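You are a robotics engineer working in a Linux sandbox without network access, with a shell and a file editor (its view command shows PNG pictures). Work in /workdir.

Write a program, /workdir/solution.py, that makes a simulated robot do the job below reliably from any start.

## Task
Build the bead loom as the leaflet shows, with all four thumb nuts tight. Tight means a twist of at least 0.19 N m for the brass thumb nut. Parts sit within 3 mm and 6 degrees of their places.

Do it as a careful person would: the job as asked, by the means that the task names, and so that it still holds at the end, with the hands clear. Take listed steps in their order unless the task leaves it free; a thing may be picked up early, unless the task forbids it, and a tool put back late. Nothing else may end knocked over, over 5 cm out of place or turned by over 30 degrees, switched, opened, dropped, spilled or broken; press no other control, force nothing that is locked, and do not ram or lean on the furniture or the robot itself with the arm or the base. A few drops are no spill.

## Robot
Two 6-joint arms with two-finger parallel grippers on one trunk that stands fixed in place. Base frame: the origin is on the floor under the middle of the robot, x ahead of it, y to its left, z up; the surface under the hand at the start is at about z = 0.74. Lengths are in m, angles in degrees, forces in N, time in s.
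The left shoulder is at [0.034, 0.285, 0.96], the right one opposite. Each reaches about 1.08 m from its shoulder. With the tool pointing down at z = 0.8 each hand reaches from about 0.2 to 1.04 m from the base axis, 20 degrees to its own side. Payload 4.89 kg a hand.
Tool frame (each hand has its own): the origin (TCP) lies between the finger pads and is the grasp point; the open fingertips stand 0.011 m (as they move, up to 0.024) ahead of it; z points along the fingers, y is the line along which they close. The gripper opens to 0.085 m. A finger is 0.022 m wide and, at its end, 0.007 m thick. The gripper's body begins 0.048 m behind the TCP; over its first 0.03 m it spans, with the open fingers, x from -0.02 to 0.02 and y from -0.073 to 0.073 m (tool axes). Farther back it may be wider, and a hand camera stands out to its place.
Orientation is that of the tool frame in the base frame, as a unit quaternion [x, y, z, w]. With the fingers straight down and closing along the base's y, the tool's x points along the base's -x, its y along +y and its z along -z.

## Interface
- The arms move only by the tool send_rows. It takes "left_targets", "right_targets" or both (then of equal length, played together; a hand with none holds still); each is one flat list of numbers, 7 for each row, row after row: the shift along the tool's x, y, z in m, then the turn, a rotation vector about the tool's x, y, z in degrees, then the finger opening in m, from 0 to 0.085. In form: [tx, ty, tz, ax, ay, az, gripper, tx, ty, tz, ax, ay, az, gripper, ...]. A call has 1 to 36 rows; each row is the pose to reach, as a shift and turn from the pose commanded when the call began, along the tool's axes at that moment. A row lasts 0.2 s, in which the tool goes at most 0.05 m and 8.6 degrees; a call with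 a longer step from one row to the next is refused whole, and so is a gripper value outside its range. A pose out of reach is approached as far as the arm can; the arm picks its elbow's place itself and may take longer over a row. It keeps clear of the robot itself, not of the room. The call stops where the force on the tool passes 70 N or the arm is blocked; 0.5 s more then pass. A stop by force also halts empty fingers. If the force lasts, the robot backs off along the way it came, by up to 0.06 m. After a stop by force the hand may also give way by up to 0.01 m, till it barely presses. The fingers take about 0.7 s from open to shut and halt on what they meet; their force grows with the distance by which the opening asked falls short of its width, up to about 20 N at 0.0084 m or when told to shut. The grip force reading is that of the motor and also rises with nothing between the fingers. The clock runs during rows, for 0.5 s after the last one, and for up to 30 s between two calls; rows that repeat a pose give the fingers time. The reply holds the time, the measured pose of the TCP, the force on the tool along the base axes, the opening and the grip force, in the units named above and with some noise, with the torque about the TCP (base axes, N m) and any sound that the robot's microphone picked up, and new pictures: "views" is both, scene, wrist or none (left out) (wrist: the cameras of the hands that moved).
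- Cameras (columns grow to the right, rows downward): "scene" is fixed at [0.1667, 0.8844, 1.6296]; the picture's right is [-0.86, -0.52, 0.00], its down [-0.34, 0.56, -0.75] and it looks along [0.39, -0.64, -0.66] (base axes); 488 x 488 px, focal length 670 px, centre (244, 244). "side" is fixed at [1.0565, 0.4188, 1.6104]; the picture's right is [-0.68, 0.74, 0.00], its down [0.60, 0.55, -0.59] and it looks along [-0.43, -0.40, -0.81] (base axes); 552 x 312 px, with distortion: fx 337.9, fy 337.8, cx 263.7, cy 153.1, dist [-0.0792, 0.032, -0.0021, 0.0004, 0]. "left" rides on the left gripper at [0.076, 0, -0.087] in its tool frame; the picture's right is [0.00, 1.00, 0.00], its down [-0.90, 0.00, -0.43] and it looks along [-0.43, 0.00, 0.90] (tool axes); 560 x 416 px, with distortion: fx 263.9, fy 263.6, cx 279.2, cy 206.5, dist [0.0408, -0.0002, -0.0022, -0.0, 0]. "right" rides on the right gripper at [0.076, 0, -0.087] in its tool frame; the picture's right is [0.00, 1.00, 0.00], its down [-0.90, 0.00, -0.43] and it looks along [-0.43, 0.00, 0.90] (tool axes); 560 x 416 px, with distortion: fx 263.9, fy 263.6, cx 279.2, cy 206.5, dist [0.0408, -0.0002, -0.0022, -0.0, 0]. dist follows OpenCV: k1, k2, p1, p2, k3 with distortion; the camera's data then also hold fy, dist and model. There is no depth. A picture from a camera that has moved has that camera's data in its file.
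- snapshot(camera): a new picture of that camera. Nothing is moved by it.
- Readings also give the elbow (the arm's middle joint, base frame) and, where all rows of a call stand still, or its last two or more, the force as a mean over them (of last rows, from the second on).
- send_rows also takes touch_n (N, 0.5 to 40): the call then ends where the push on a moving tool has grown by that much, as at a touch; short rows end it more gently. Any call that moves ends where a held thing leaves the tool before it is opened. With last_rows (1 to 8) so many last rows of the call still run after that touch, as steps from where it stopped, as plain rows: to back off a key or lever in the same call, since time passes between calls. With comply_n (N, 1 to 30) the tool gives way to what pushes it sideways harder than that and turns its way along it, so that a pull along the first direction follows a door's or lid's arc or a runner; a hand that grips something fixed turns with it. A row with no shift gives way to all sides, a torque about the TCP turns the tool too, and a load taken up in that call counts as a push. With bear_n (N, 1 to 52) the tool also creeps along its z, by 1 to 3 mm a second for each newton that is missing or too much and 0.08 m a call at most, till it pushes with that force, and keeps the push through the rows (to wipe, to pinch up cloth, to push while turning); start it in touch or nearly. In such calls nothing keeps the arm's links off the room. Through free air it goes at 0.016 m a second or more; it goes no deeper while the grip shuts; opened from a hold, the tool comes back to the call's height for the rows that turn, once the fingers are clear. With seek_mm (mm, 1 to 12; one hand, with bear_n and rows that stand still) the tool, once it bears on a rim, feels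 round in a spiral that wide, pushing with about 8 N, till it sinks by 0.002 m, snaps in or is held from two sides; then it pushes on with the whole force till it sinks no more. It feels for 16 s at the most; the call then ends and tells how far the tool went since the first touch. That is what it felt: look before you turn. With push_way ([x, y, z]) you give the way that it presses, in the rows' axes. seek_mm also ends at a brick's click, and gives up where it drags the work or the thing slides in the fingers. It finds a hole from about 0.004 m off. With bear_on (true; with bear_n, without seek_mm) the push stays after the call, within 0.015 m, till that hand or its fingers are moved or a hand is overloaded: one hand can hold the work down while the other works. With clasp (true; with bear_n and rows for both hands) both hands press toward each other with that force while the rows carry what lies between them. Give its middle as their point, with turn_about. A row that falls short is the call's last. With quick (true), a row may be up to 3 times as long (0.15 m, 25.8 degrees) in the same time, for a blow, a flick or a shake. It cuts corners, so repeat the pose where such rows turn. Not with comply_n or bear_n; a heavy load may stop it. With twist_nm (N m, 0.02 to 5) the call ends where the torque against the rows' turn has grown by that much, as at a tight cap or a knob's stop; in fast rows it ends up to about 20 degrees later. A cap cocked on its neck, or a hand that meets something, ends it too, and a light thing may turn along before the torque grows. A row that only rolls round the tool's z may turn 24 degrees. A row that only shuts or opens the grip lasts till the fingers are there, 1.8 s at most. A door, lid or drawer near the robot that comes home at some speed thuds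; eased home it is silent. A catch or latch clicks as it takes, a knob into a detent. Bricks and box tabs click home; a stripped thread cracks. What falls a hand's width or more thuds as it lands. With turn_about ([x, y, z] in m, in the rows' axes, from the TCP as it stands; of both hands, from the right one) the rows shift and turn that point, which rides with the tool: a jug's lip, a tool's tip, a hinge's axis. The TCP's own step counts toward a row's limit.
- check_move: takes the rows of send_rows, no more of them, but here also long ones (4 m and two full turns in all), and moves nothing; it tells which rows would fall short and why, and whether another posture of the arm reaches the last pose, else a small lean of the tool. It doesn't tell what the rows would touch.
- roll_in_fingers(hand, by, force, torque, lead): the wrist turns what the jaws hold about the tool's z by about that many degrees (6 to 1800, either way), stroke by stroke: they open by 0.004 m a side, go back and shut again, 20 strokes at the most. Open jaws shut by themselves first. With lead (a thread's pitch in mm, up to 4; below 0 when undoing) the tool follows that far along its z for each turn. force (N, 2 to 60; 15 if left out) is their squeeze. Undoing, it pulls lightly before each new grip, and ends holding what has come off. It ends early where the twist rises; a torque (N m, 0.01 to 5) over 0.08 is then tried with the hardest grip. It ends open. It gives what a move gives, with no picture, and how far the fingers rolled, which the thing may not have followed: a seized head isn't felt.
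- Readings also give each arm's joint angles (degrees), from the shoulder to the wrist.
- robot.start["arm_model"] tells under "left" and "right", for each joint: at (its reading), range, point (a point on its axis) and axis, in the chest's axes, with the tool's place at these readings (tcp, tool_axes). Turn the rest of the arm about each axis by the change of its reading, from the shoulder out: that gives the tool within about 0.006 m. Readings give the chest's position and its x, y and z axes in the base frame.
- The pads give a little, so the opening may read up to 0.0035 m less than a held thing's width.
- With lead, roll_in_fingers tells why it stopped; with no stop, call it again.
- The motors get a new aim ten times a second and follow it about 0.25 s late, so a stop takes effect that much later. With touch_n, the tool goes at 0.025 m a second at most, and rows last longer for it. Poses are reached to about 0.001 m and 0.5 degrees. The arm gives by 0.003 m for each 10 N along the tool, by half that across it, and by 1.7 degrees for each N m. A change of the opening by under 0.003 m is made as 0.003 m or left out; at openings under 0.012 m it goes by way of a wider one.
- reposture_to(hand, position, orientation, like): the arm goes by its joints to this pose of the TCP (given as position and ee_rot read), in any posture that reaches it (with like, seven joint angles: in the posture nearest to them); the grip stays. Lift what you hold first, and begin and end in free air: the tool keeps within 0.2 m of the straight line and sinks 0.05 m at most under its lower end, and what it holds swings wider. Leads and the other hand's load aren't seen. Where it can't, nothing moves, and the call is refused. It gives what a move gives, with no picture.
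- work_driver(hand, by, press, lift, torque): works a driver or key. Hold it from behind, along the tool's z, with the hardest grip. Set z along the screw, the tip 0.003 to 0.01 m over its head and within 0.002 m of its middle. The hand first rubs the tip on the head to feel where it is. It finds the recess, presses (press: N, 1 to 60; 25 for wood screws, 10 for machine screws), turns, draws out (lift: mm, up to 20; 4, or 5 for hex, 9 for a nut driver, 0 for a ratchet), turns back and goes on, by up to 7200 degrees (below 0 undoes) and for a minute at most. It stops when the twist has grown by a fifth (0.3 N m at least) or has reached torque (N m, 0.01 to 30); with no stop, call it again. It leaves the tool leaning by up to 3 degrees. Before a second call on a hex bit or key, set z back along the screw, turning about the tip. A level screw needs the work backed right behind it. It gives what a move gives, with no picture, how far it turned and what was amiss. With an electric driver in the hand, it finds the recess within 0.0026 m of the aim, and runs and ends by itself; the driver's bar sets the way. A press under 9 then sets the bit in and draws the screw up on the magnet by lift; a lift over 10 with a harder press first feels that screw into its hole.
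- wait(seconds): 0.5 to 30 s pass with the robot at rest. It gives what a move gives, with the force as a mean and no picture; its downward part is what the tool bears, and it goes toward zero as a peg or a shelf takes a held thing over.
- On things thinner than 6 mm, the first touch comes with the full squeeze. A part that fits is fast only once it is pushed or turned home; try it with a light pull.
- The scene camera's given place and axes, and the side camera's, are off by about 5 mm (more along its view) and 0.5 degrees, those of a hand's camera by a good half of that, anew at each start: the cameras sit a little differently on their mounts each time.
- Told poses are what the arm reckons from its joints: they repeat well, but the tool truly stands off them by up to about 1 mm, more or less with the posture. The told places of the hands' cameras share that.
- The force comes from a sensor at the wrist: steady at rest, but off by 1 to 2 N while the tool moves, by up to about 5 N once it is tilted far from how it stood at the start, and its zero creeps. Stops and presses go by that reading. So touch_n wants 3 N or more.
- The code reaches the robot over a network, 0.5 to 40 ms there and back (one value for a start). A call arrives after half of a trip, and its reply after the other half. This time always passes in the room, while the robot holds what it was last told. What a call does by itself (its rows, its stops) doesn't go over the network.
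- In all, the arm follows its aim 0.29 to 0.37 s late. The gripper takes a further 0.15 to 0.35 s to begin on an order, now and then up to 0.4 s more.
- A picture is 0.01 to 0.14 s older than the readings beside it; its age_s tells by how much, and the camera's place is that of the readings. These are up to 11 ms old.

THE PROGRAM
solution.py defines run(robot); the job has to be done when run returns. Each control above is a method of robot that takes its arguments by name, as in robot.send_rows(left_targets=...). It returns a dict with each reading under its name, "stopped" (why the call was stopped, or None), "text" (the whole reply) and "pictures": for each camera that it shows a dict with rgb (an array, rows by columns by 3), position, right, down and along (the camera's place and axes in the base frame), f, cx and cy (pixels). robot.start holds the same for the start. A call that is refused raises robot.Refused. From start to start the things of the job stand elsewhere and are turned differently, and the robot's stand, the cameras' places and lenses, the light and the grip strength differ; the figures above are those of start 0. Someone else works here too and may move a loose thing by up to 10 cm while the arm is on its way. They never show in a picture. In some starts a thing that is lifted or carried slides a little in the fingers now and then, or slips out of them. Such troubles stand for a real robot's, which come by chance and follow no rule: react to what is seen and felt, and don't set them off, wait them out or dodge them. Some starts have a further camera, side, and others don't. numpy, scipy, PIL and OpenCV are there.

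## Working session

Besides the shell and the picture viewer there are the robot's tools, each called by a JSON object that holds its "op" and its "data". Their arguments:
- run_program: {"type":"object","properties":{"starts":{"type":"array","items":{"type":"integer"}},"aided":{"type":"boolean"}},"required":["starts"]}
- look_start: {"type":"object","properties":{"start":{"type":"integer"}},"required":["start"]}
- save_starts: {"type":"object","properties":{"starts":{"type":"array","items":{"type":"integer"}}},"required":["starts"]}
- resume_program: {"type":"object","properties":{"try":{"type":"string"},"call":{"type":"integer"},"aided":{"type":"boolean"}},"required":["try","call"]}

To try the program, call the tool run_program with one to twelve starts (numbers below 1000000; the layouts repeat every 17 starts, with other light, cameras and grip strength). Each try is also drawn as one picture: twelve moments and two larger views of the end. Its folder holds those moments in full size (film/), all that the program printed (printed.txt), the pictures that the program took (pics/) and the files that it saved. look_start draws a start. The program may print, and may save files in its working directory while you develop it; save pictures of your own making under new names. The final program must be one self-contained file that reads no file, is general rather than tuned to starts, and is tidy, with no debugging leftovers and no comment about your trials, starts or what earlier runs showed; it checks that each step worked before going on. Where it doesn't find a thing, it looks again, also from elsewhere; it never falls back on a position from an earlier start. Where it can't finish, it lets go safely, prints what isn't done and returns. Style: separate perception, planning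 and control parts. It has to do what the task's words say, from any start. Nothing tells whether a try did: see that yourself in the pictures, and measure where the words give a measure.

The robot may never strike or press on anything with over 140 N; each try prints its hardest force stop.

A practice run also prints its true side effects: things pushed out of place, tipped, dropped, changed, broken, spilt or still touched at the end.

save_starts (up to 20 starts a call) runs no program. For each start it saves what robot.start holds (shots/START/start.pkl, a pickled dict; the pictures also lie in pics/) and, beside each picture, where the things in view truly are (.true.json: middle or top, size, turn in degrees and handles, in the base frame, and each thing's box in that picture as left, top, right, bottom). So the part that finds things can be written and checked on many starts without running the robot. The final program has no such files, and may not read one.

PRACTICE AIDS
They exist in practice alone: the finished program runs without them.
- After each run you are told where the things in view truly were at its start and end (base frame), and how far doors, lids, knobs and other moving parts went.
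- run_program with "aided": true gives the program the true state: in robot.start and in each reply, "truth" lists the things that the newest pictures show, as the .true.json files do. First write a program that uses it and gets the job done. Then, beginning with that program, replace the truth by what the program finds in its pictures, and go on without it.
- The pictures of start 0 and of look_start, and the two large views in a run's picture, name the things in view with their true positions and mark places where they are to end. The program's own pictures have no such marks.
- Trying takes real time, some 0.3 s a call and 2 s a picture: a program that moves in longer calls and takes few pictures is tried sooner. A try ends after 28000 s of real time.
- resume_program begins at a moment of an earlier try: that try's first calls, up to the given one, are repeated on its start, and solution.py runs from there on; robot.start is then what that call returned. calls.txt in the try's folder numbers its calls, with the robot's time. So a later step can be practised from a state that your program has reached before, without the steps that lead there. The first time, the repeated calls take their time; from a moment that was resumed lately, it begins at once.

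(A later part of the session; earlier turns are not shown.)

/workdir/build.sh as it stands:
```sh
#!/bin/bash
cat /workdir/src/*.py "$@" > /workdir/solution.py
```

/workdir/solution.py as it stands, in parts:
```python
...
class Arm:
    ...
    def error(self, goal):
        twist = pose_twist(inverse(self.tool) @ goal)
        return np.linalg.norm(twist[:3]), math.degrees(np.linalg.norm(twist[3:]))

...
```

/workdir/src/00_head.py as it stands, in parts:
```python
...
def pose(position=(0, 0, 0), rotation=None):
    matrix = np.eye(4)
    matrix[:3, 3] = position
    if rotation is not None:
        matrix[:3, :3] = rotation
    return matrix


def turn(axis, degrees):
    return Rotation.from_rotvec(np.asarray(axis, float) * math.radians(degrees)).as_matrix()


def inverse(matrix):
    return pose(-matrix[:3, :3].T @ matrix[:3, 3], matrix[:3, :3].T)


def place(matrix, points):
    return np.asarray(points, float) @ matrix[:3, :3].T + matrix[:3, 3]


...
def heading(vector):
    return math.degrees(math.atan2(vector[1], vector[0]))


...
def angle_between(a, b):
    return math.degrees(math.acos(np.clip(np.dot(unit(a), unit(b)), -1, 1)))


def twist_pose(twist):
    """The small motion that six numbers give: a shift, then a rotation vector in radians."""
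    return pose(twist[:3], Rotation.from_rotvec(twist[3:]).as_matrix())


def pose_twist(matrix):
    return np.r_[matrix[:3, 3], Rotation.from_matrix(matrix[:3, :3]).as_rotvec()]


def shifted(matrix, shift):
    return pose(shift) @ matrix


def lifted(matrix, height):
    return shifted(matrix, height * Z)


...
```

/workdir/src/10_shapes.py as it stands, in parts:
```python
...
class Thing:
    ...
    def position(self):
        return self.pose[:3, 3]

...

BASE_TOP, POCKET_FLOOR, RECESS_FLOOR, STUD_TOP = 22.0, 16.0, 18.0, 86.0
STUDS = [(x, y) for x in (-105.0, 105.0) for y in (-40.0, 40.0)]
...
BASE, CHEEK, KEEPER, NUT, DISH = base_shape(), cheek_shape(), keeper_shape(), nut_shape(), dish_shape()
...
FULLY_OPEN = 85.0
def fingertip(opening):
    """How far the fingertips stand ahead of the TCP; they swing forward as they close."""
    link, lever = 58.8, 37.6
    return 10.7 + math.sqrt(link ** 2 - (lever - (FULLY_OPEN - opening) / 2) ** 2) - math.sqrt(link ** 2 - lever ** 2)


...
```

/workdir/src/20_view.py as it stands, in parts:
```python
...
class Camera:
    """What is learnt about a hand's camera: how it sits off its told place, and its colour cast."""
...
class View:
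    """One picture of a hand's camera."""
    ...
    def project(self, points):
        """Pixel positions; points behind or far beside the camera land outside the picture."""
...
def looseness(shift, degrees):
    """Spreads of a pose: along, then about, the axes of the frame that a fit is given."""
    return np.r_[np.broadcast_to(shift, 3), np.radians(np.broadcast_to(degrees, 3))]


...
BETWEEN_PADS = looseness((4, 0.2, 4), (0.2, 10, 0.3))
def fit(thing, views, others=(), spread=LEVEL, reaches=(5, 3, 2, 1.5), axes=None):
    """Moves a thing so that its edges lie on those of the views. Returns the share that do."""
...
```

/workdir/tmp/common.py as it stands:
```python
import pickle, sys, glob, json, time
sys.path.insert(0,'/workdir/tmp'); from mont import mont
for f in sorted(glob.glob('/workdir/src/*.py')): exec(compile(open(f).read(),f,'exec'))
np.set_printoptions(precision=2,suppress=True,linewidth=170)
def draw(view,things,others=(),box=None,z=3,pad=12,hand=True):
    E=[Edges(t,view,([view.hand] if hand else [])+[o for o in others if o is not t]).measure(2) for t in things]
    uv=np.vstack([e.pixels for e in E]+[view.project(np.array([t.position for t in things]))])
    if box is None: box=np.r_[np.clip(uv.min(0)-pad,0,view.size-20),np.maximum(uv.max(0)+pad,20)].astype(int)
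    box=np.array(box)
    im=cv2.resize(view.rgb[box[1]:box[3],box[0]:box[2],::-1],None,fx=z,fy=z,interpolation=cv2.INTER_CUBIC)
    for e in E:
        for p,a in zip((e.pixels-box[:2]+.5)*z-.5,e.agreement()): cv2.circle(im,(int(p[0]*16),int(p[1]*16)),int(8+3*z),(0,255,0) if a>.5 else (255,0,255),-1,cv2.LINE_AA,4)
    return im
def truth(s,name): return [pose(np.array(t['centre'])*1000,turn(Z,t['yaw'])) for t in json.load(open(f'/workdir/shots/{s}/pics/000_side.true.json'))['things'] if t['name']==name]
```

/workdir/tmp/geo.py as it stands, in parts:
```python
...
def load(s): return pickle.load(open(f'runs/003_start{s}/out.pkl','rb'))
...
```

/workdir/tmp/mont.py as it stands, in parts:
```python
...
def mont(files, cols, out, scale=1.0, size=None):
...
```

```bash
cd /workdir && cat > tmp/q.py <<'E'
exec(open('/workdir/tmp/common.py').read())
o=pickle.load(open('runs/008_start16/out.pkl','rb'))
p0=o[0][2]
for tag,c,m,j in o:
    e=pose_twist(inverse(p0)@m); ec=pose_twist(inverse(p0)@c)
    if tag=='rand': print(tag,'cmd',(c[:3,3]-(600,100,880)).round(1),'meas',(m[:3,3]-(600,100,880)).round(1),'tool',e[:3].round(1))
    elif tag.startswith('rot'): print(tag,'cmd',np.degrees(ec[3:]).round(2),'meas',np.degrees(e[3:]).round(2),(m[:3,3]-(600,100,880)).round(1))
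    elif tag=='back': print(tag,'cmd',(c[:3,3]-(600,100,880)).round(1),'meas',(m[:3,3]-(600,100,880)).round(1),np.degrees(e[3:]-ec[3:]).round(2))
E
python tmp/q.py | sed 's/  */ /g'
```

```text
rand cmd [ 0.1 -1. 1.4] meas [ 0.6 -1.1 1.4] tool [0. 0. 0.]
rand cmd [0.7 0.4 0.3] meas [0.9 0. 0.4] tool [-0.9 0.7 1. ]
rand cmd [0.1 0.7 0.2] meas [0.6 1. 0.4] tool [-1.2 1.7 1. ]
rand cmd [-1.3 0.8 1.5] meas [-1.3 0.5 1.6] tool [ 0.6 2.4 -0.2]
rand cmd [-1.3 -0.8 0.9] meas [-0.8 -0.6 1.4] tool [ 0.9 1.2 -0. ]
rand cmd [-1.2 0.5 0.8] meas [-1.4 0.4 1.3] tool [0.8 2.4 0.1]
rand cmd [-0.6 0.6 2. ] meas [-0.5 0.6 2.2] tool [-0.1 2. -0.8]
rand cmd [-0.1 1.5 1.6] meas [-0. 1.9 2.4] tool [-1.2 2.8 -1. ]
rand cmd [-0.2 1.1 0.3] meas [-0. 1.6 0.3] tool [-1.1 2.6 1.1]
rand cmd [-1.5 0.8 -0.1] meas [-2. 0.9 0.2] tool [1. 3.1 1.2]
rand cmd [-1.7 0.3 0.9] meas [-1.5 0.1 1.4] tool [ 1. 2.2 -0. ]
rand cmd [-2.2 0. 1.4] meas [-2.5 -0.5 1.3] tool [2.2 2.3 0.1]
rand cmd [-2.8 0.9 0.2] meas [-2.9 0.7 0.4] tool [1.8 3.5 1. ]
rand cmd [-2.6 1.2 0.7] meas [-2.9 0.6 0.4] tool [1.9 3.4 1. ]
rand cmd [-2.5 0.7 1. ] meas [-2.7 0.5 1.4] tool [ 1.8 3.2 -0. ]
rand cmd [-2.9 -0.4 0.7] meas [-2.3 -0.4 0.4] tool [2. 2.2 1. ]
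rand cmd [-2.6 0.9 -0.1] meas [-2.9 0.5 0.2] tool [2. 3.3 1.2]
rand cmd [-2.6 2.1 1.1] meas [-2.2 1.9 1.1] tool [0.6 4.1 0.3]
rand cmd [-1.7 1.6 1.2] meas [-2.3 1.9 1.1] tool [0.7 4.1 0.3]
rand cmd [-1.9 0.6 2.4] meas [-1.9 0.6 2.3] tool [ 1.1 2.8 -0.9]
rand cmd [-1.3 0.1 3.4] meas [-1.5 0. 3.4] tool [ 1.1 2.1 -2. ]
rand cmd [-1.1 -0.5 3. ] meas [-1.5 0.1 3.4] tool [ 1. 2.2 -2. ]
rand cmd [-1.2 0.9 3.3] meas [-0.9 1.2 3.6] tool [-0.1 2.7 -2.2]
rand cmd [-0.5 1.8 2.2] meas [-0.9 1.2 2.6] tool [-0.1 2.7 -1.2]
rand cmd [-1.1 2.8 2.2] meas [-0.6 3.1 2.2] tool [-1.4 4.1 -0.8]
rand cmd [-1.1 3.2 0.9] meas [-0.8 2.9 1.3] tool [-1.1 4.1 0.1]
rand cmd [-2. 2.5 0.3] meas [-1.8 2.7 0.3] tool [-0.2 4.5 1.1]
rand cmd [-2. 2.5 -0.5] meas [-1.7 2.7 0.3] tool [-0.3 4.4 1.1]
rand cmd [-2.2 3.2 -1. ] meas [-2. 3.5 -0.7] tool [-0.5 5.3 2.1]
rand cmd [-2.5 1.7 -1.6] meas [-2.8 2. -0.7] tool [1. 4.5 2.1]
rand cmd [-4.1 2.1 -0.4] meas [-3.7 1.8 0.2] tool [1.9 4.8 1.2]
rand cmd [-5.6 2.5 -1.6] meas [-5.2 2.5 -1. ] tool [2.7 6.3 2.4]
rand cmd [-5.6 4.1 -2.6] meas [-5.6 4. -2.6] tool [2.2 7.7 4. ]
rand cmd [-6.2 3.6 -1.9] meas [-5.7 4. -1.5] tool [2.2 7.8 2.9]
rand cmd [-7.5 4. -1.3] meas [-7.6 3.4 -0.5] tool [4.1 8.4 1.9]
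rand cmd [-7.5 3.8 -2.4] meas [-7.6 3.5 -1.7] tool [4.1 8.5 3.1]
rand cmd [-6.9 5. -2.7] meas [-7. 4.6 -2.7] tool [3. 9. 4.1]
rand cmd [-6.2 6.2 -1.4] meas [-6.5 6.5 -0.9] tool [ 1.5 10.3 2.3]
rand cmd [-6.8 5.8 -2.5] meas [-6.9 5.5 -1.7] tool [2.4 9.7 3.1]
rand cmd [-6.3 7.2 -1.4] meas [-6.4 6.6 -1. ] tool [ 1.3 10.3 2.4]
rot0 cmd [0.09 0.02 0.08] meas [-0.06 0.01 0.05] [-6.6 6.6 -1. ]
rot0 cmd [0.24 0.02 0.08] meas [0.42 0.16 0.06] [-6.7 7.5 -1.2]
rot0 cmd [0.39 0.02 0.08] meas [0.41 0.16 0.06] [-6.7 7.4 -1.3]
rot0 cmd [0.54 0.02 0.08] meas [0.41 0.16 0.06] [-6.7 7.4 -1.2]
rot0 cmd [0.69 0.02 0.08] meas [0.88 0.31 0.05] [-6.7 7.4 -1.1]
rot0 cmd [0.84 0.02 0.08] meas [0.88 0.31 0.06] [-6.7 7.4 -1.2]
rot0 cmd [0.99 0.02 0.08] meas [0.89 0.31 0.06] [-6.6 7.4 -1.1]
rot0 cmd [1.14 0.02 0.08] meas [0.89 0.31 0.06] [-6.6 7.4 -1.1]
rot0 cmd [0.99 0.02 0.08] meas [0.89 0.31 0.06] [-6.6 7.4 -1.1]
rot0 cmd [0.84 0.02 0.08] meas [0.89 0.31 0.06] [-6.6 7.4 -1.1]
rot0 cmd [0.69 0.02 0.08] meas [0.88 0.31 0.06] [-6.7 7.4 -1.1]
rot0 cmd [0.54 0.02 0.08] meas [0.89 0.31 0.06] [-6.7 7.4 -1.1]
rot0 cmd [0.39 0.02 0.08] meas [0.41 0.15 0.05] [-6.8 7.2 -1.2]
rot1 cmd [0.39 0.17 0.08] meas [0.42 0.15 0.05] [-6.8 7.2 -1.2]
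rot1 cmd [0.39 0.32 0.08] meas [0.25 0.64 0.05] [-6.5 7.5 -1.2]
rot1 cmd [0.39 0.47 0.08] meas [0.26 0.63 0.05] [-6.4 7.4 -1.2]
rot1 cmd [0.39 0.62 0.08] meas [0.26 0.64 0.05] [-6.4 7.4 -1.2]
rot1 cmd [0.39 0.77 0.08] meas [0.47 1.06 0.04] [-6.5 7.8 -1.2]
rot1 cmd [0.39 0.92 0.08] meas [0.47 1.05 0.04] [-6.5 7.7 -1.3]
rot1 cmd [0.39 1.07 0.08] meas [0.47 1.05 0.04] [-6.5 7.7 -1.2]
rot1 cmd [0.39 1.22 0.08] meas [0.34 1.5 0.03] [-6.3 7.7 -1. ]
rot1 cmd [0.39 1.07 0.08] meas [0.34 1.5 0.03] [-6.3 7.7 -1. ]
rot1 cmd [0.39 0.92 0.08] meas [0.49 1.04 0.02] [-6.3 7.7 -1.2]
rot1 cmd [0.39 0.77 0.08] meas [0.49 1.05 0.02] [-6.4 7.8 -1.2]
rot1 cmd [0.39 0.62 0.08] meas [0.49 1.04 0.02] [-6.3 7.8 -1.2]
rot1 cmd [0.39 0.47 0.08] meas [0.63 0.55 0.04] [-6.4 7.5 -1.1]
rot2 cmd [0.39 0.47 0.23] meas [0.62 0.55 0.04] [-6.4 7.5 -1.1]
rot2 cmd [0.39 0.47 0.38] meas [0.62 0.56 0.04] [-6.4 7.5 -1.1]
rot2 cmd [0.39 0.47 0.53] meas [0.61 0.55 0.53] [-6.4 7.8 -1. ]
rot2 cmd [0.39 0.47 0.68] meas [0.61 0.55 0.53] [-6.5 7.8 -1. ]
rot2 cmd [0.39 0.46 0.83] meas [0.61 0.55 0.53] [-6.5 7.7 -1. ]
rot2 cmd [0.39 0.46 0.98] meas [0.61 0.57 1.05] [-6.4 7.5 -0.9]
rot2 cmd [0.39 0.46 1.13] meas [0.61 0.57 1.05] [-6.4 7.5 -0.9]
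rot2 cmd [0.39 0.46 1.28] meas [0.61 0.57 1.05] [-6.4 7.5 -0.9]
rot2 cmd [0.39 0.46 1.13] meas [0.61 0.57 1.05] [-6.4 7.5 -0.9]
rot2 cmd [0.39 0.46 0.98] meas [0.61 0.57 1.05] [-6.4 7.5 -0.9]
rot2 cmd [0.39 0.46 0.83] meas [0.61 0.57 1.05] [-6.4 7.5 -0.9]
rot2 cmd [0.39 0.47 0.68] meas [0.61 0.54 0.53] [-6.3 7.8 -0.9]
rot2 cmd [0.39 0.47 0.53] meas [0.61 0.54 0.54] [-6.3 7.8 -0.9]
back cmd [-6.4 7.3 -1.4] meas [-6.4 7.3 -0.4] [0.24 0.21 0.05]
back cmd [-6.5 6.4 -1.4] meas [-6.2 6.3 -1.1] [ 0.24 0.21 -0.06]
back cmd [-6.6 6.6 -1.4] meas [-6.2 6.5 -0.9] [ 0.24 0.21 -0.06]
back cmd [-6.7 6.8 -1.4] meas [-6.4 7.7 -0.6] [ 0.24 0.21 -0.06]
back cmd [-6.8 7.3 -1.4] meas [-6.5 7.6 -0.4] [ 0.2 0.32 -0.06]
back cmd [-6.6 7.6 -1.4] meas [-6.7 7.8 -0.7] [0.2 0.32 0.05]
back cmd [-7.9 7.2 -1.4] meas [-7.8 7.5 -0.9] [0.2 0.32 0.05]
back cmd [-7.5 7.3 -1.4] meas [-7.9 7.2 -1. ] [ 0.13 0.18 -0.31]
back cmd [-8.2 7.9 -1.4] meas [-8.3 8.1 -1. ] [ 0.24 0.21 -0.2 ]
back cmd [-10.6 8.4 -1.4] meas [-10.5 8.4 -0.9] [ 0.24 0.21 -0.06]
back cmd [-10.6 9. -1.4] meas [-10.8 9.2 -1. ] [0.09 0.29 0.05]
back cmd [-9.5 8.6 -1.4] meas [-9.9 9.1 -1.1] [ 0.09 0.29 -0.06]
```

```bash
cd /workdir
sed -i 's/BASE_TOP, POCKET_FLOOR, RECESS_FLOOR, STUD_TOP = 22.0, 16.0, 18.0, 86.0/BASE_TOP, POCKET_FLOOR, RECESS_FLOOR, STUD_TOP = 22.0, 19.0, 19.0, 86.0/' src/10_shapes.py
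cat > src/50_arm.py <<'E'


# ============================================================================ control: one arm

ROW_SHIFT, ROW_TURN, ROWS_PER_CALL = 45.0, 8.0, 36
AIM_GRAIN = looseness(0.35, 0.16)


def between(start, end, share):
    return start @ twist_pose(pose_twist(inverse(start) @ end) * share)


def gap_between(start, end):
    """The distance and the angle from one pose to another."""
    twist = pose_twist(inverse(start) @ end)
    return np.linalg.norm(twist[:3]), math.degrees(np.linalg.norm(twist[3:]))


class Arm:
    """Moves one hand by poses in the base frame and keeps its latest readings.

    Rows count from the commanded pose, which is not told and which the arm only follows in steps of
    a millimetre and half a degree. So `aim` estimates it, from what was asked and what was reached.
    """

    def __init__(self, robot, side):
        self.robot, self.side, self.camera = robot, side, Camera()
        self.offset = np.zeros(3)
        self.asked_opening = FULLY_OPEN
        self.take_in(robot.start)

    def take_in(self, reply, asked=None):
        told = pose(1000 * np.array(reply[self.side + '_position']),
                    Rotation.from_quat(reply[self.side + '_ee_rot']).as_matrix())
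        self.opening = 1000 * reply[self.side + '_grip_width']
        self.force = np.array(reply[self.side + '_wrist_force'])
        self.stopped, self.reply = reply['stopped'], reply
        picture = (reply.get('pictures') or {}).get(self.side)
        self.view = None if picture is None else View(picture, self.camera, min(self.opening, FULLY_OPEN))
        if self.view:
            self.offset = self.view.tool[:3, 3] - told[:3, 3]
        self.tool = self.view.tool if self.view else shifted(told, self.offset)
        self.follow_aim(None if self.stopped else asked)

    def follow_aim(self, asked):
        if asked is not None:
            miss = pose_twist(inverse(asked) @ self.tool)
            self.miss = miss
            doubt = self.doubt + (0.3 * AIM_GRAIN) ** 2
            doubt[:3] += doubt[3] * gap_between(self.aim, asked)[0] ** 2
            if (miss ** 2 < 12 * (doubt + AIM_GRAIN ** 2)).all():
                gain = doubt / (doubt + AIM_GRAIN ** 2)
                self.aim, self.doubt = asked @ twist_pose(gain * miss), (1 - gain) * doubt
                return
        self.aim, self.doubt = self.tool, AIM_GRAIN ** 2

    def send(self, poses, opening=None, look=False, **options):
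        if opening is not None:
            self.asked_opening = float(np.clip(opening, 0, FULLY_OPEN))
        rows = []
        for twist in (pose_twist(inverse(self.aim) @ goal) for goal in poses):
            rows += [*(twist[:3] / 1000).tolist(), *np.degrees(twist[3:]).tolist(), self.asked_opening / 1000]
        if look:
            options['views'] = 'wrist'
        self.take_in(self.robot.send_rows(**{self.side + '_targets': rows}, **options), poses[-1])

    def move(self, *goals, step=ROW_SHIFT, rest=0, look=False, **options):
        """Goes through the goals on straight lines. Returns False where something stopped it."""
        poses, last = [], self.aim
        for goal in goals:
            shift, degrees = gap_between(last, goal)
            count = math.ceil(max(shift / step, degrees / ROW_TURN, 1))
            poses += [between(last, goal, (k + 1) / count) for k in range(count)]
            last = goal
        poses += [last] * rest
        if len(poses) <= ROWS_PER_CALL:
            self.send(poses, look=look, **options)
            return not self.stopped
        self.send(poses[:ROWS_PER_CALL], **options)
        return not self.stopped and self.move(*poses[ROWS_PER_CALL:], step=step * 1.05, look=look, **options)

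    def look(self):
        self.send([self.aim], look=True)
        return self.view

    def grip(self, opening, look=False):
        self.send([self.aim] * 3, opening, look=look)
E
python - <<'E'
exec(open('/workdir/tmp/common.py').read())
o=pickle.load(open('runs/006_start16/out.pkl','rb'))
for side in ('left','right'):
    r=[x for x in o if x[1]==side and x[0]=='hover'][-1]
    print(side, pose_twist(r[4]).round(5).tolist(), pose_twist(r[5][1][1]).round(4).tolist())
E
tail -3 runs/006_start16/calls.txt
```

```text
left [-0.78962, 1.9902, -2.48648, -0.00578, -0.00204, -0.00291] [557.3234, -55.9486, 739.5216, 0.0014, 0.0009, -1.2054]
right [-1.30692, 1.4328, -3.87791, 0.00215, 0.00504, -0.00105] [557.5441, -56.0074, 740.5085, 0.0013, 0.001, -1.2021]
217 363.3 s send_rows
218 364.2 s send_rows
219 366.9 s send_rows
```

```bash
cd /workdir && cat > dev/e6.py <<'E'
import pickle
def facing(yaw): return turn(Z, yaw) @ np.diag([-1.0, 1, -1])
def run(robot):
    L, R = Arm(robot, 'left'), Arm(robot, 'right'); f = open('log.txt', 'w'); out = []
    L.camera.error = twist_pose(np.array([-0.78962, 1.9902, -2.48648, -0.00578, -0.00204, -0.00291]))
    R.camera.error = twist_pose(np.array([-1.30692, 1.4328, -3.87791, 0.00215, 0.00504, -0.00105]))
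    base = Thing(BASE, twist_pose(np.array([557.5441, -56.0074, 740.5085, 0.0013, 0.001, -1.2021])))
    a = R
    def log(tag, full=False):
        m = getattr(a, 'miss', np.zeros(6))
        print(f"{tag:8s} t={a.reply['time_s']:.0f}", (place(inverse(base.pose), a.tool[:3, 3])).round(1), 'F', a.force, 'T', a.reply[a.side + '_ft_torque'], 'w', a.opening, 'miss', m[:3].round(1), np.degrees(m[3:]).round(1), (a.stopped or ''), file=f, flush=True)
        if full: print('   TEXT', [l for l in a.reply['text'].split('\n') if not l.startswith(('left_', 'right_', 'chest', 'time'))], [k for k in a.reply if not k.startswith(('left_', 'right_'))], file=f, flush=True)
    def keep(tag, things, arm=None):
        arm = arm or a; out.append((tag, arm.side, arm.reply['pictures'][arm.side], arm.opening, arm.camera.error.copy(), [(t.shape.name, t.pose.copy()) for t in things]))
    try:
      for at, stud, torque in (((452, -342, 753.3), (-105, 40), 0.25), ((643, -487, 747.6), (-105, -40), 0.4)):
        t = Thing(NUT, pose(at)); Rm = facing(0)
        G = lambda: pose((*t.position[:2], t.position[2] - 1.5 + fingertip(24.4)), Rm)
        a.move(pose((*t.position[:2], 890), Rm), lifted(G(), 45), opening=36, rest=1, look=True); log('over')
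        q = fit(t, [a.view], spread=looseness((10, 10, 1), .02)); print('fit', q, t.position, file=f); keep('over', [t])
        a.move(lifted(G(), 25), G(), step=15, rest=1); log('at')
        a.grip(0, look=True); log('grip')
        H0 = inverse(a.tool) @ t.pose; H0[1, 3] = 0
        a.move(lifted(a.tool, 100), rest=1, look=True); log('lift')
        t.pose = a.tool @ H0; q = fit(t, [a.view], spread=BETWEEN_PADS, axes=a.tool[:3, :3]); H = inverse(a.tool) @ t.pose; keep('held', [t])
        print('held', q, H0[:3, 3], H[:3, 3], angle_between(H[:3, 2], -Z), file=f)
        S = lambda z: pose(place(base.pose, (*stud, z + 7)) - Rm @ H0[:3, 3], Rm)
        a.move(lifted(S(86), 40), S(92), rest=1, look=True); log('hover'); t.pose = a.tool @ H0; keep('hover', [t, base])
        if stud[1] > 0:
            c = place(base.pose, (*stud, 90)); Rl = turn(Z, -90) @ turn(Y, -50) @ np.diag([-1.0, 1, -1])
            eye = c - Rl @ np.array([-0.43, 0, 0.903]) * 170
            L.move(pose(eye - Rl @ np.array([76, 0, -87.]) + 60 * Z, Rl), pose(eye - Rl @ np.array([76, 0, -87.]), Rl), rest=1, look=True); keep('side', [t, base], L)
        a.move(S(76), step=1.5, touch_n=4); log('touch')
        if stud[1] > 0: L.look(); keep('side', [t, base], L)
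        for k in range(6):
            a.take_in(robot.roll_in_fingers(hand='right', by=1800, force=15, torque=torque, lead=1.0)); log('roll', True)
            if stud[1] > 0: L.look(); keep('side', [t, base], L)
            if a.stopped: break
        a.asked_opening = a.opening
        a.grip(36); a.move(lifted(a.tool, 50), step=20, rest=1, look=True); keep('after', [base]); log('after')
        if stud[1] > 0: L.move(lifted(L.tool, 60), pose((450, 450, 1000), facing(0)))
        a.move(lifted(a.tool, 40))
    finally:
        pickle.dump(out, open('out.pkl', 'wb'))
E
./build.sh dev/e6.py
```

```text
(no output)
```

{"op": "resume_program", "data": {"try": "006_start16", "call": 219, "aided": true}}

```text
start 16: the program ran to its end; ended at 435 s after 24 calls; force stops 0; side effects: party tee was pushed out of place; picture: runs/009_start16/film.png
truly, at the start (base frame, m): loom base middle [0.557, -0.056, 0.783], turned -69.0 degrees; loom cheek middle [0.492, 0.185, 0.769], turned -86.0 degrees; axle keeper middle [0.486, 0.279, 0.753], turned -86.0 degrees; loom cheek middle [0.549, 0.189, 0.769], turned -86.0 degrees; axle keeper middle [0.544, 0.282, 0.753], turned -86.0 degrees; loom cheek middle [0.607, 0.192, 0.769], turned -86.0 degrees; axle keeper middle [0.602, 0.286, 0.753], turned -86.0 degrees; loom cheek middle [0.665, 0.196, 0.769], turned -86.0 degrees; axle keeper middle [0.659, 0.29, 0.753], turned -86.0 degrees; warp roller middle [0.61, -0.298, 0.762], turned -90.0 degrees; spring bar middle [0.61, -0.342, 0.762], turned -90.0 degrees; warp roller middle [0.61, -0.386, 0.762], turned -90.0 degrees; spring bar middle [0.61, -0.43, 0.762], turned -90.0 degrees; bead dish middle [0.494, -0.425, 0.755], turned 0.0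 degrees; brass thumb nut middle [0.452, -0.342, 0.753], turned 18.0 degrees; brass thumb nut middle [0.643, -0.487, 0.748], turned -103.0 degrees
truly, at the end (base frame, m): loom base middle [0.523, 0.379, 0.783], turned -103.0 degrees; loom cheek middle [0.532, 0.581, 0.769], turned -102.0 degrees; axle keeper middle [0.538, 0.268, 0.786], turned -98.0 degrees; loom cheek middle [0.46, 0.285, 0.782], turned -103.0 degrees; axle keeper middle [0.461, 0.286, 0.81], turned -100.0 degrees; loom cheek middle [0.586, 0.471, 0.782], turned -103.0 degrees; axle keeper middle [0.586, 0.472, 0.807], turned -103.0 degrees; loom cheek middle [0.509, 0.49, 0.782], turned -103.0 degrees; axle keeper middle [0.509, 0.49, 0.807], turned -102.0 degrees; warp roller middle [0.551, 0.499, 0.796], turned -103.0 degrees; spring bar middle [0.544, 0.462, 0.796], turned -103.0 degrees; warp roller middle [0.496, 0.255, 0.783], turned -111.0 degrees; spring bar middle [0.514, 0.295, 0.782], turned -101.0 degrees; bead dish middle [0.523, 0.378, 0.768], turned -103.0 degrees; brass thumb nut middle [0.586, 0.472, 0.828], turned -88.0 degrees; brass thumb nut middle [0.48, 0.034, 0.773], turned 100.0 degrees
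```

```bash
cd /workdir && cut -c1-520 runs/009_start16/log.txt
```

```text
over     t=369 [ 228.6 -201.3   81.3] F [-0.2  0.1  0.4] T [0.0, -0.04, 0.01] w 36.4 miss [-0.2  0.1 -0.7] [ 0.1 -0.2 -0.1] 
fit 0.7912069674174944 [ 451.91515391 -341.5812652   753.32172911]
at       t=371 [ 227.9 -201.3   35.2] F [-0.4 -0.3  0.4] T [0.05, -0.07, 0.01] w 36.4 miss [-0.   0.4  0.4] [ 0.1  0.  -0.1] 
grip     t=373 [ 228.1 -201.3   35.1] F [-0.4 -0.1  0.5] T [0.0, -0.08, 0.02] w 23.2 miss [-0.  -0.   0.3] [ 0. -0. -0.] 
lift     t=374 [ 228.2 -201.6  135.5] F [ 0.3 -0.5 -0.8] T [0.06, 0.04, -0.01] w 23.2 miss [ 0.2 -0.4 -0.4] [-0.  0.  0.] 
held 0.8113417367056954 [ 0.04591766  0.         21.87122392] [ 1.97662345e-02 -2.43840987e-02  2.15355005e+01] 1.2340715377752425
hover    t=377 [-104.9   41.1  120.8] F [ 0.2 -0.5  0. ] T [0.07, 0.03, 0.01] w 23.2 miss [-1.   0.2  0.1] [ 0.  -0.1 -0.1] 
touch    t=384 [-104.7   40.7  109. ] F [ 0.  -0.4  0.8] T [0.06, 0.02, 0.0] w 23.2 miss [-1.   0.2  0.1] [ 0.  -0.1 -0.1] stopped in row 10 (right hand): the force on the tool changed by as much as was asked; the commanded pose now lies on the row's line, as far along as the tool got
roll     t=400 [-104.4   39.5  108.4] F [-1.  -0.5 -0.3] T [0.03, -0.11, 0.12] w 35.6 miss [-1.   0.2  0.1] [ 0.  -0.1 -0.1] the twist at the wrist rose to the torque asked for
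   TEXT ['fingers rolled: 61.0', 'strokes: 3', 'stopped: the twist at the wrist rose to the torque asked for'] ['stopped', 'text', 'time_s', 'chest position', 'chest axes', 'fingers rolled', 'strokes', 'truth', 'pictures']
after    t=404 [-104.4   39.8  158.2] F [-0.2 -0.4 -0.2] T [0.07, -0.05, -0.01] w 35.6 miss [0.  0.3 0.2] [0.1 0.2 0.2] 
over     t=413 [432.6 -76.   74.6] F [-0.4 -1.2  0.5] T [0.16, -0.08, 0.01] w 35.6 miss [ 0.5 -0.   0.5] [-0.2  0.1 -0.1] 
fit 0.6677342623573649 [ 643.65193937 -487.72629376  747.57183139]
at       t=414 [433.6 -74.8  29.2] F [ 0.2 -0.2  0.3] T [0.02, 0.01, 0.01] w 35.6 miss [-0.4  0.3  0.9] [-0.1  0.2 -0.1] 
grip     t=420 [433.3 -74.8  30. ] F [-0.1  1.2  1.2] T [0.01, 0.05, -0.02] w 28.400000000000002 miss [-0.1  0.4 -0.4] [-0.1  0.   0.1] 
lift     t=422 [433.1 -75.  130.1] F [-0.2 -0.4 -2.4] T [-0.01, -0.05, -0.04] w 29.6 miss [ 0.3 -0.  -0.1] [ 0.1 -0.   0. ] 
held 0.19088957052842614 [ 0.2847772   0.         22.26343461] [-0.1411293  -0.05933586 22.8136898 ] 5.3654038131280695
hover    t=426 [-105.3  -39.5  121.5] F [0.  0.  0.4] T [0.0, -0.01, 0.01] w 0.0 miss [-0.1  0.5 -0.2] [-0.1  0.1 -0.1] 
touch    t=428 [-105.   -39.5  105.2] F [ 0.6 -0.4  0.5] T [0.05, 0.08, 0.01] w 0.0 miss [-0.2  0.2  0.1] [-0.   0.1 -0.1] 
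roll     t=431 [-105.   -39.5  105.3] F [ 0.1 -0.3  0.6] T [0.04, 0.02, 0.0] w 0.0 miss [-0.2  0.2  0.1] [-0.   0.1 -0.1] the jaws are shut, and hold nothing
   TEXT ['fingers rolled: 0.0', 'strokes: 0', 'stopped: the jaws are shut, and hold nothing'] ['stopped', 'text', 'time_s', 'chest position', 'chest axes', 'fingers rolled', 'strokes', 'truth', 'pictures']
after    t=434 [-104.9  -39.7  155. ] F [-0.1  0.  -0.2] T [0.0, -0.03, -0.02] w 36.0 miss [ 0.2 -0.3  0.3] [-0.1 -0.   0.1] 
```

View /workdir/runs/009_start16/film.png

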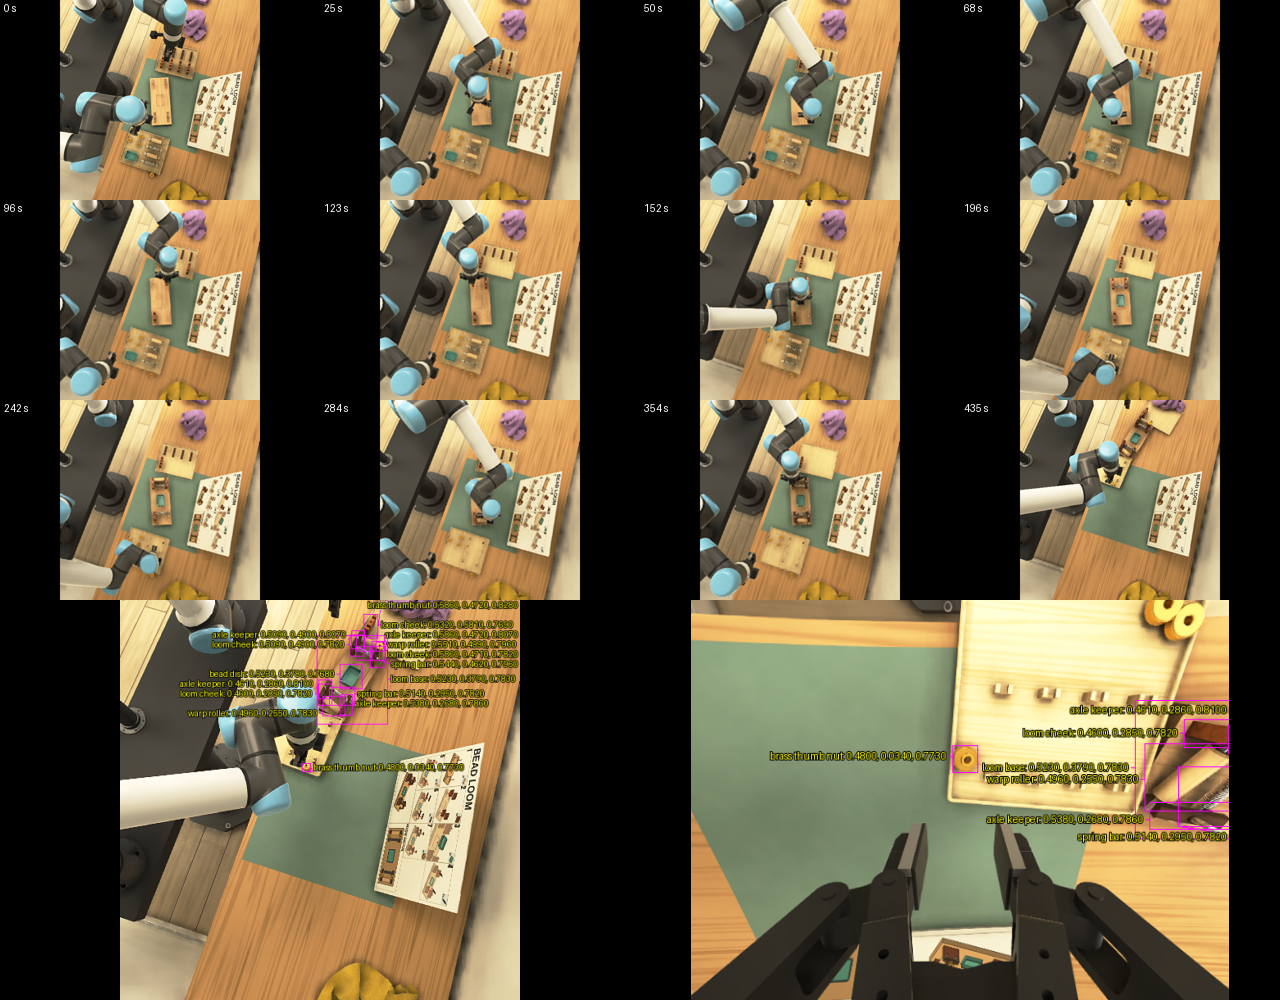

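```bash
cd /workdir && cat > tmp/v.py <<'E'
exec(open('/workdir/tmp/common.py').read())
o=pickle.load(open('runs/009_start16/out.pkl','rb'))
base=twist_pose(np.array([557.5441, -56.0074, 740.5085, 0.0013, 0.001, -1.2021]))
ims=[]
for tag,side,pic,op,err,th in o[:8]:
    c=Camera(); c.error=err; v=View(pic,c,op)
    if tag in('over',): continue
    p=v.project(place(base,(-105,40,85))) if tag!='held' else v.project(th[0][1][:3,3])
    x,y=np.round(p).astype(int); r=55
    ims.append(cv2.resize(v.rgb[max(0,y-r):y+r,max(0,x-r):x+r,::-1],(440,440),interpolation=cv2.INTER_CUBIC)); print(tag)
mont(ims,3,'tmp/a.png',1)
E
cat tmp/mont.py; python tmp/v.py
```

```text
import cv2, numpy as np, sys
def mont(files, cols, out, scale=1.0, size=None):
    ims=[cv2.imread(f) if isinstance(f,str) else f for f in files]
    ims=[cv2.resize(i,None,fx=scale,fy=scale,interpolation=cv2.INTER_CUBIC if scale>1 else cv2.INTER_AREA) for i in ims]
    h=max(i.shape[0] for i in ims); w=max(i.shape[1] for i in ims)
    rows=(len(ims)+cols-1)//cols
    M=np.zeros((rows*h,cols*w,3),np.uint8)
    for k,i in enumerate(ims):
        r,c=divmod(k,cols); M[r*h:r*h+i.shape[0],c*w:c*w+i.shape[1]]=i
    cv2.imwrite(out,M)
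if __name__=='__main__':
    mont(sys.argv[4:],int(sys.argv[2]),sys.argv[1],float(sys.argv[3]))
held
hover
side
side
side
after
```

View /workdir/tmp/a.png

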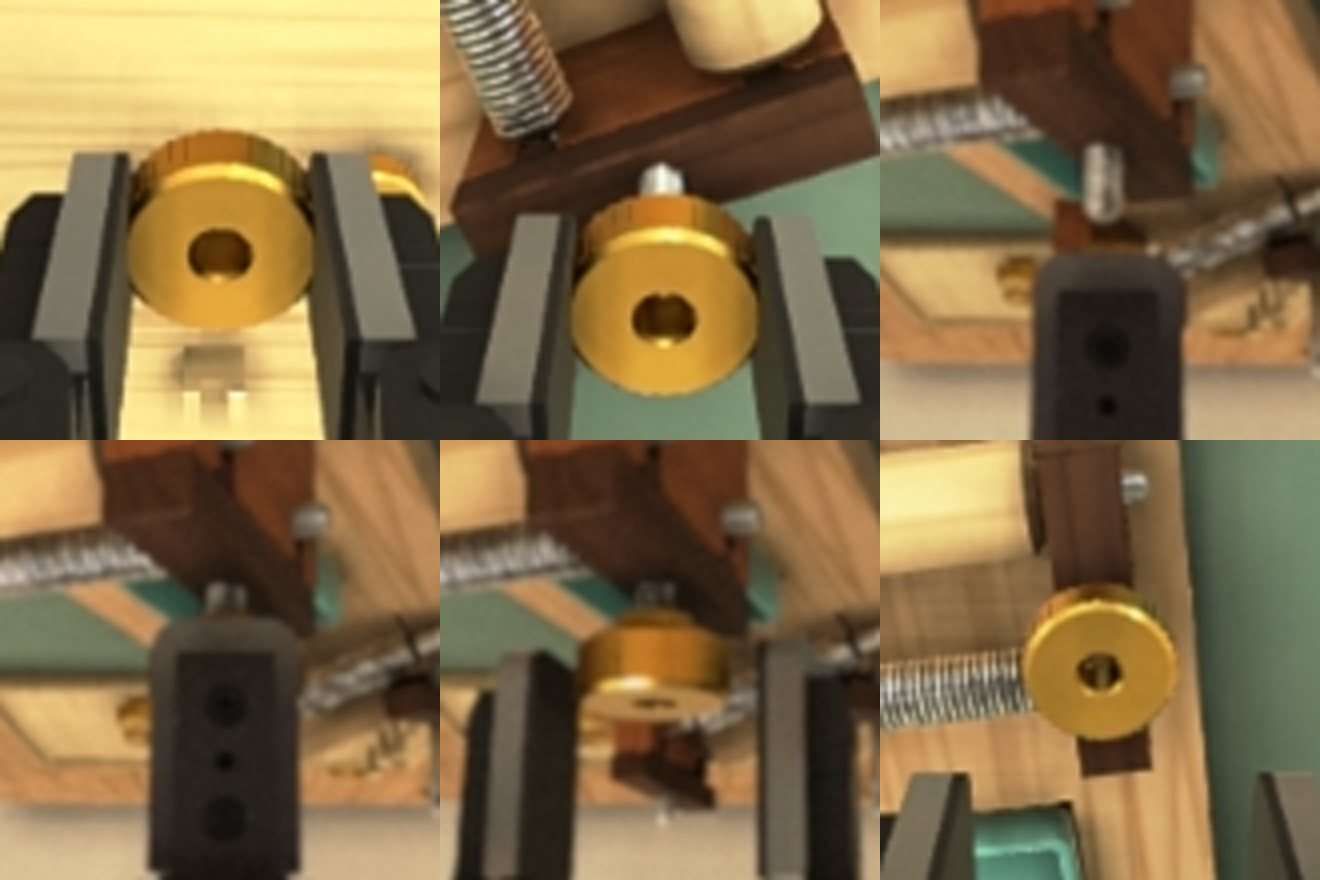

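```bash
cd /workdir && python - <<'E'
s=open('dev/e6.py').read()
s=s.replace("(((452, -342, 753.3), (-105, 40), 0.25), ((643, -487, 747.6), (-105, -40), 0.4))","(((452, -342, 753.3), (-105, 40), 0.25),)")
s=s.replace("if stud[1] > 0","if False")
s=s.replace("            if a.stopped: break\n","            if a.stopped: break\n        a.take_in(robot.roll_in_fingers(hand='right', by=90, force=15, torque=torque, lead=1.0)); log('again', True)\n        a.take_in(robot.roll_in_fingers(hand='right', by=90, force=15, torque=0.4, lead=1.0)); log('again', True)\n")
open('dev/e6.py','w').write(s)
E
./build.sh dev/e6.py
```

```text
(no output)
```

{"op": "resume_program", "data": {"try": "006_start16", "call": 219, "aided": true}}

```text
start 16: the program ran to its end; ended at 571 s after 14 calls; force stops 0; side effects: none; picture: runs/010_start16/film.png
truly, at the start (base frame, m): loom base middle [0.557, -0.056, 0.783], turned -69.0 degrees; loom cheek middle [0.492, 0.185, 0.769], turned -86.0 degrees; axle keeper middle [0.486, 0.279, 0.753], turned -86.0 degrees; loom cheek middle [0.549, 0.189, 0.769], turned -86.0 degrees; axle keeper middle [0.544, 0.282, 0.753], turned -86.0 degrees; loom cheek middle [0.607, 0.192, 0.769], turned -86.0 degrees; axle keeper middle [0.602, 0.286, 0.753], turned -86.0 degrees; loom cheek middle [0.665, 0.196, 0.769], turned -86.0 degrees; axle keeper middle [0.659, 0.29, 0.753], turned -86.0 degrees; warp roller middle [0.61, -0.298, 0.762], turned -90.0 degrees; spring bar middle [0.61, -0.342, 0.762], turned -90.0 degrees; warp roller middle [0.61, -0.386, 0.762], turned -90.0 degrees; spring bar middle [0.61, -0.43, 0.762], turned -90.0 degrees; bead dish middle [0.494, -0.425, 0.755], turned 0.0 degrees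; brass thumb nut middle [0.452, -0.342, 0.753], turned 18.0 degrees; brass thumb nut middle [0.643, -0.487, 0.748], turned -103.0 degrees
truly, at the end (base frame, m): loom base middle [0.557, -0.056, 0.783], turned -69.0 degrees; loom cheek middle [0.486, 0.184, 0.769], turned -86.0 degrees; axle keeper middle [0.632, -0.139, 0.786], turned -62.0 degrees; loom cheek middle [0.557, -0.169, 0.782], turned -69.0 degrees; axle keeper middle [0.558, -0.168, 0.809], turned -65.0 degrees; loom cheek middle [0.557, 0.057, 0.782], turned -69.0 degrees; axle keeper middle [0.557, 0.057, 0.807], turned -69.0 degrees; loom cheek middle [0.482, 0.028, 0.782], turned -69.0 degrees; axle keeper middle [0.483, 0.029, 0.807], turned -69.0 degrees; warp roller middle [0.513, 0.061, 0.796], turned -69.0 degrees; spring bar middle [0.528, 0.026, 0.796], turned -69.0 degrees; warp roller middle [0.604, -0.172, 0.783], turned -69.0 degrees; spring bar middle [0.596, -0.131, 0.782], turned -66.0 degrees; bead dish middle [0.558, -0.056, 0.768], turned -69.0 degrees; brass thumb nut middle [0.557, 0.057, 0.822], turned 0.0 degrees; brass thumb nut middle [0.643, -0.487, 0.748], turned -103.0 degrees
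```

```bash
cd /workdir && cut -c1-330 runs/010_start16/log.txt | tail -14
```

```text
held 0.822015580661314 [-0.02622522  0.         22.31847825] [-3.45712217e-01 -9.61517130e-03  2.19629221e+01] 1.9649030109639922
hover    t=377 [-104.4   40.8  122. ] F [ 0.  -0.6  0. ] T [0.09, -0.01, 0.01] w 23.2 miss [-1.  -0.3 -0.7] [ 0.  -0.1 -0.1] 
touch    t=380 [-105.    40.   109.5] F [ 0.2 -0.2  0.7] T [0.05, 0.03, 0.02] w 23.2 miss [-1.  -0.3 -0.7] [ 0.  -0.1 -0.1] stopped in row 10 (right hand): the force on the tool changed by as much as was asked; the commanded pose now lies on the row's line, as far along as the tool got
roll     t=444 [-105.2   40.1  107.2] F [-0.5  0.1  0.2] T [-0.03, -0.08, 0.02] w 35.6 miss [-1.  -0.3 -0.7] [ 0.  -0.1 -0.1] 
   TEXT ['fingers rolled: 1020.0', 'strokes: 7'] ['stopped', 'text', 'time_s', 'chest position', 'chest axes', 'fingers rolled', 'strokes', 'truth', 'pictures']
roll     t=507 [-105.1   39.8  106.7] F [-0.2 -0.5 -0.1] T [0.06, -0.04, 0.01] w 35.6 miss [-1.  -0.3 -0.7] [ 0.  -0.1 -0.1] 
   TEXT ['fingers rolled: 900.0', 'strokes: 6'] ['stopped', 'text', 'time_s', 'chest position', 'chest axes', 'fingers rolled', 'strokes', 'truth', 'pictures']
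roll     t=543 [-105.4   40.   106.6] F [-0.2  0.1  0. ] T [-0.01, -0.04, 0.0] w 35.6 miss [-1.  -0.3 -0.7] [ 0.  -0.1 -0.1] the twist at the wrist rose to the torque asked for
   TEXT ['fingers rolled: 264.0', 'strokes: 4', 'stopped: the twist at the wrist rose to the torque asked for'] ['stopped', 'text', 'time_s', 'chest position', 'chest axes', 'fingers rolled', 'strokes', 'truth', 'pictures']
again    t=552 [-105.    39.7  106.6] F [0.2 0.  0.3] T [-0.02, 0.03, 0.0] w 35.6 miss [-1.  -0.3 -0.7] [ 0.  -0.1 -0.1] 
   TEXT ['fingers rolled: 90.0', 'strokes: 2'] ['stopped', 'text', 'time_s', 'chest position', 'chest axes', 'fingers rolled', 'strokes', 'truth', 'pictures']
again    t=567 [-105.3   39.9  106.6] F [0.  0.2 0.3] T [-0.05, 0.0, 0.01] w 36.0 miss [-1.  -0.3 -0.7] [ 0.  -0.1 -0.1] 
   TEXT ['fingers rolled: 90.0', 'strokes: 2'] ['stopped', 'text', 'time_s', 'chest position', 'chest axes', 'fingers rolled', 'strokes', 'truth', 'pictures']
after    t=570 [-105.2   39.9  156.5] F [ 0.2  0.2 -0.2] T [-0.03, 0.02, 0.02] w 36.0 miss [-0.2  0.1  0.1] [-0.   0.1  0.1] 
```

```bash
cd /workdir && tail -16 runs/010_start16/calls.txt && cat > dev/e7.py <<'E'
def facing(yaw): return turn(Z, yaw) @ np.diag([-1.0, 1, -1])
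def run(robot):
    a = Arm(robot, 'right'); f = open('log.txt', 'w')
    base = Thing(BASE, twist_pose(np.array([557.5441, -56.0074, 740.5085, 0.0013, 0.001, -1.2021])))
    def log(tag):
        tr = [(x['name'][-4:], x['yaw'], x['centre'][2]) for x in a.reply.get('truth', []) if x['name'] in ('brass thumb nut', 'loom base') and abs(x['centre'][1]) < .2] if a.view else ''
        print(f"{tag:6s} t={a.reply['time_s']:.0f}", (place(inverse(base.pose), a.tool[:3, 3])).round(1), 'yaw %.1f' % heading(-a.tool[:3, 0]), 'F', a.force, 'T', a.reply[a.side + '_ft_torque'], 'w', round(a.opening, 1), a.reply['right_grasp_force'], (a.stopped or '')[:60], tr, file=f, flush=True)
    a.asked_opening = 36; log('start'); print([l for l in a.reply['text'].split('\n') if 'allow' in l], file=f)
    P = lambda yaw: pose(place(base.pose, (-105, 40, 77.5 + fingertip(24.4))), facing(yaw))
    a.move(P(100), rest=1, look=True); log('open'); a.grip(0); log('grip')
    a.move(P(-100), twist_nm=0.08, look=True); log('turn')
    for rep in range(2):
        if not a.stopped:
            a.grip(36); a.move(P(100), rest=1); a.grip(0); log('grip'); a.move(P(-100), twist_nm=0.08, look=True); log('turn')
    a.grip(36); a.move(P(90), rest=1, look=True); log('open'); a.grip(0); log('grip')
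    for k in range(1, 25):
        a.move(P(90 - 3 * k), rest=2, look=k % 4 == 0); log('step')
    a.grip(36, look=True); log('open')
E
./build.sh dev/e7.py
```

```text
218 364.2 s send_rows
219 366.9 s send_rows
220 369.0 s send_rows
221 370.7 s send_rows
222 372.6 s send_rows
223 374.1 s send_rows
224 377.2 s send_rows
225 379.8 s send_rows
226 444.3 s roll_in_fingers
227 506.9 s roll_in_fingers
228 543.2 s roll_in_fingers
229 552.1 s roll_in_fingers
230 567.0 s roll_in_fingers
231 568.2 s send_rows
232 569.7 s send_rows
233 570.6 s send_rows
```

{"op": "resume_program", "data": {"try": "010_start16", "call": 227, "aided": true}}

```text
start 16: the program ran to its end; ended at 563 s after 39 calls; force stops 0; side effects: none; picture: runs/011_start16/film.png
truly, at the start (base frame, m): loom base middle [0.557, -0.056, 0.783], turned -69.0 degrees; loom cheek middle [0.492, 0.185, 0.769], turned -86.0 degrees; axle keeper middle [0.486, 0.279, 0.753], turned -86.0 degrees; loom cheek middle [0.549, 0.189, 0.769], turned -86.0 degrees; axle keeper middle [0.544, 0.282, 0.753], turned -86.0 degrees; loom cheek middle [0.607, 0.192, 0.769], turned -86.0 degrees; axle keeper middle [0.602, 0.286, 0.753], turned -86.0 degrees; loom cheek middle [0.665, 0.196, 0.769], turned -86.0 degrees; axle keeper middle [0.659, 0.29, 0.753], turned -86.0 degrees; warp roller middle [0.61, -0.298, 0.762], turned -90.0 degrees; spring bar middle [0.61, -0.342, 0.762], turned -90.0 degrees; warp roller middle [0.61, -0.386, 0.762], turned -90.0 degrees; spring bar middle [0.61, -0.43, 0.762], turned -90.0 degrees; bead dish middle [0.494, -0.425, 0.755], turned 0.0 degrees; brass thumb nut middle [0.452, -0.342, 0.753], turned 18.0 degrees; brass thumb nut middle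 [0.643, -0.487, 0.748], turned -103.0 degrees
truly, at the end (base frame, m): loom base middle [0.558, -0.056, 0.783], turned -68.0 degrees; loom cheek middle [0.486, 0.184, 0.769], turned -86.0 degrees; axle keeper middle [0.634, -0.138, 0.786], turned -63.0 degrees; loom cheek middle [0.56, -0.169, 0.782], turned -68.0 degrees; axle keeper middle [0.56, -0.168, 0.81], turned -64.0 degrees; loom cheek middle [0.555, 0.056, 0.782], turned -68.0 degrees; axle keeper middle [0.555, 0.056, 0.807], turned -68.0 degrees; loom cheek middle [0.481, 0.026, 0.782], turned -68.0 degrees; axle keeper middle [0.481, 0.027, 0.807], turned -68.0 degrees; warp roller middle [0.51, 0.059, 0.796], turned -68.0 degrees; spring bar middle [0.526, 0.025, 0.796], turned -68.0 degrees; warp roller middle [0.605, -0.172, 0.784], turned -69.0 degrees; spring bar middle [0.598, -0.131, 0.782], turned -65.0 degrees; bead dish middle [0.558, -0.057, 0.768], turned -68.0 degrees; brass thumb nut middle [0.555, 0.056, 0.823], turned 176.0 degrees; brass thumb nut middle [0.643, -0.487, 0.748], turned -103.0 degrees
```

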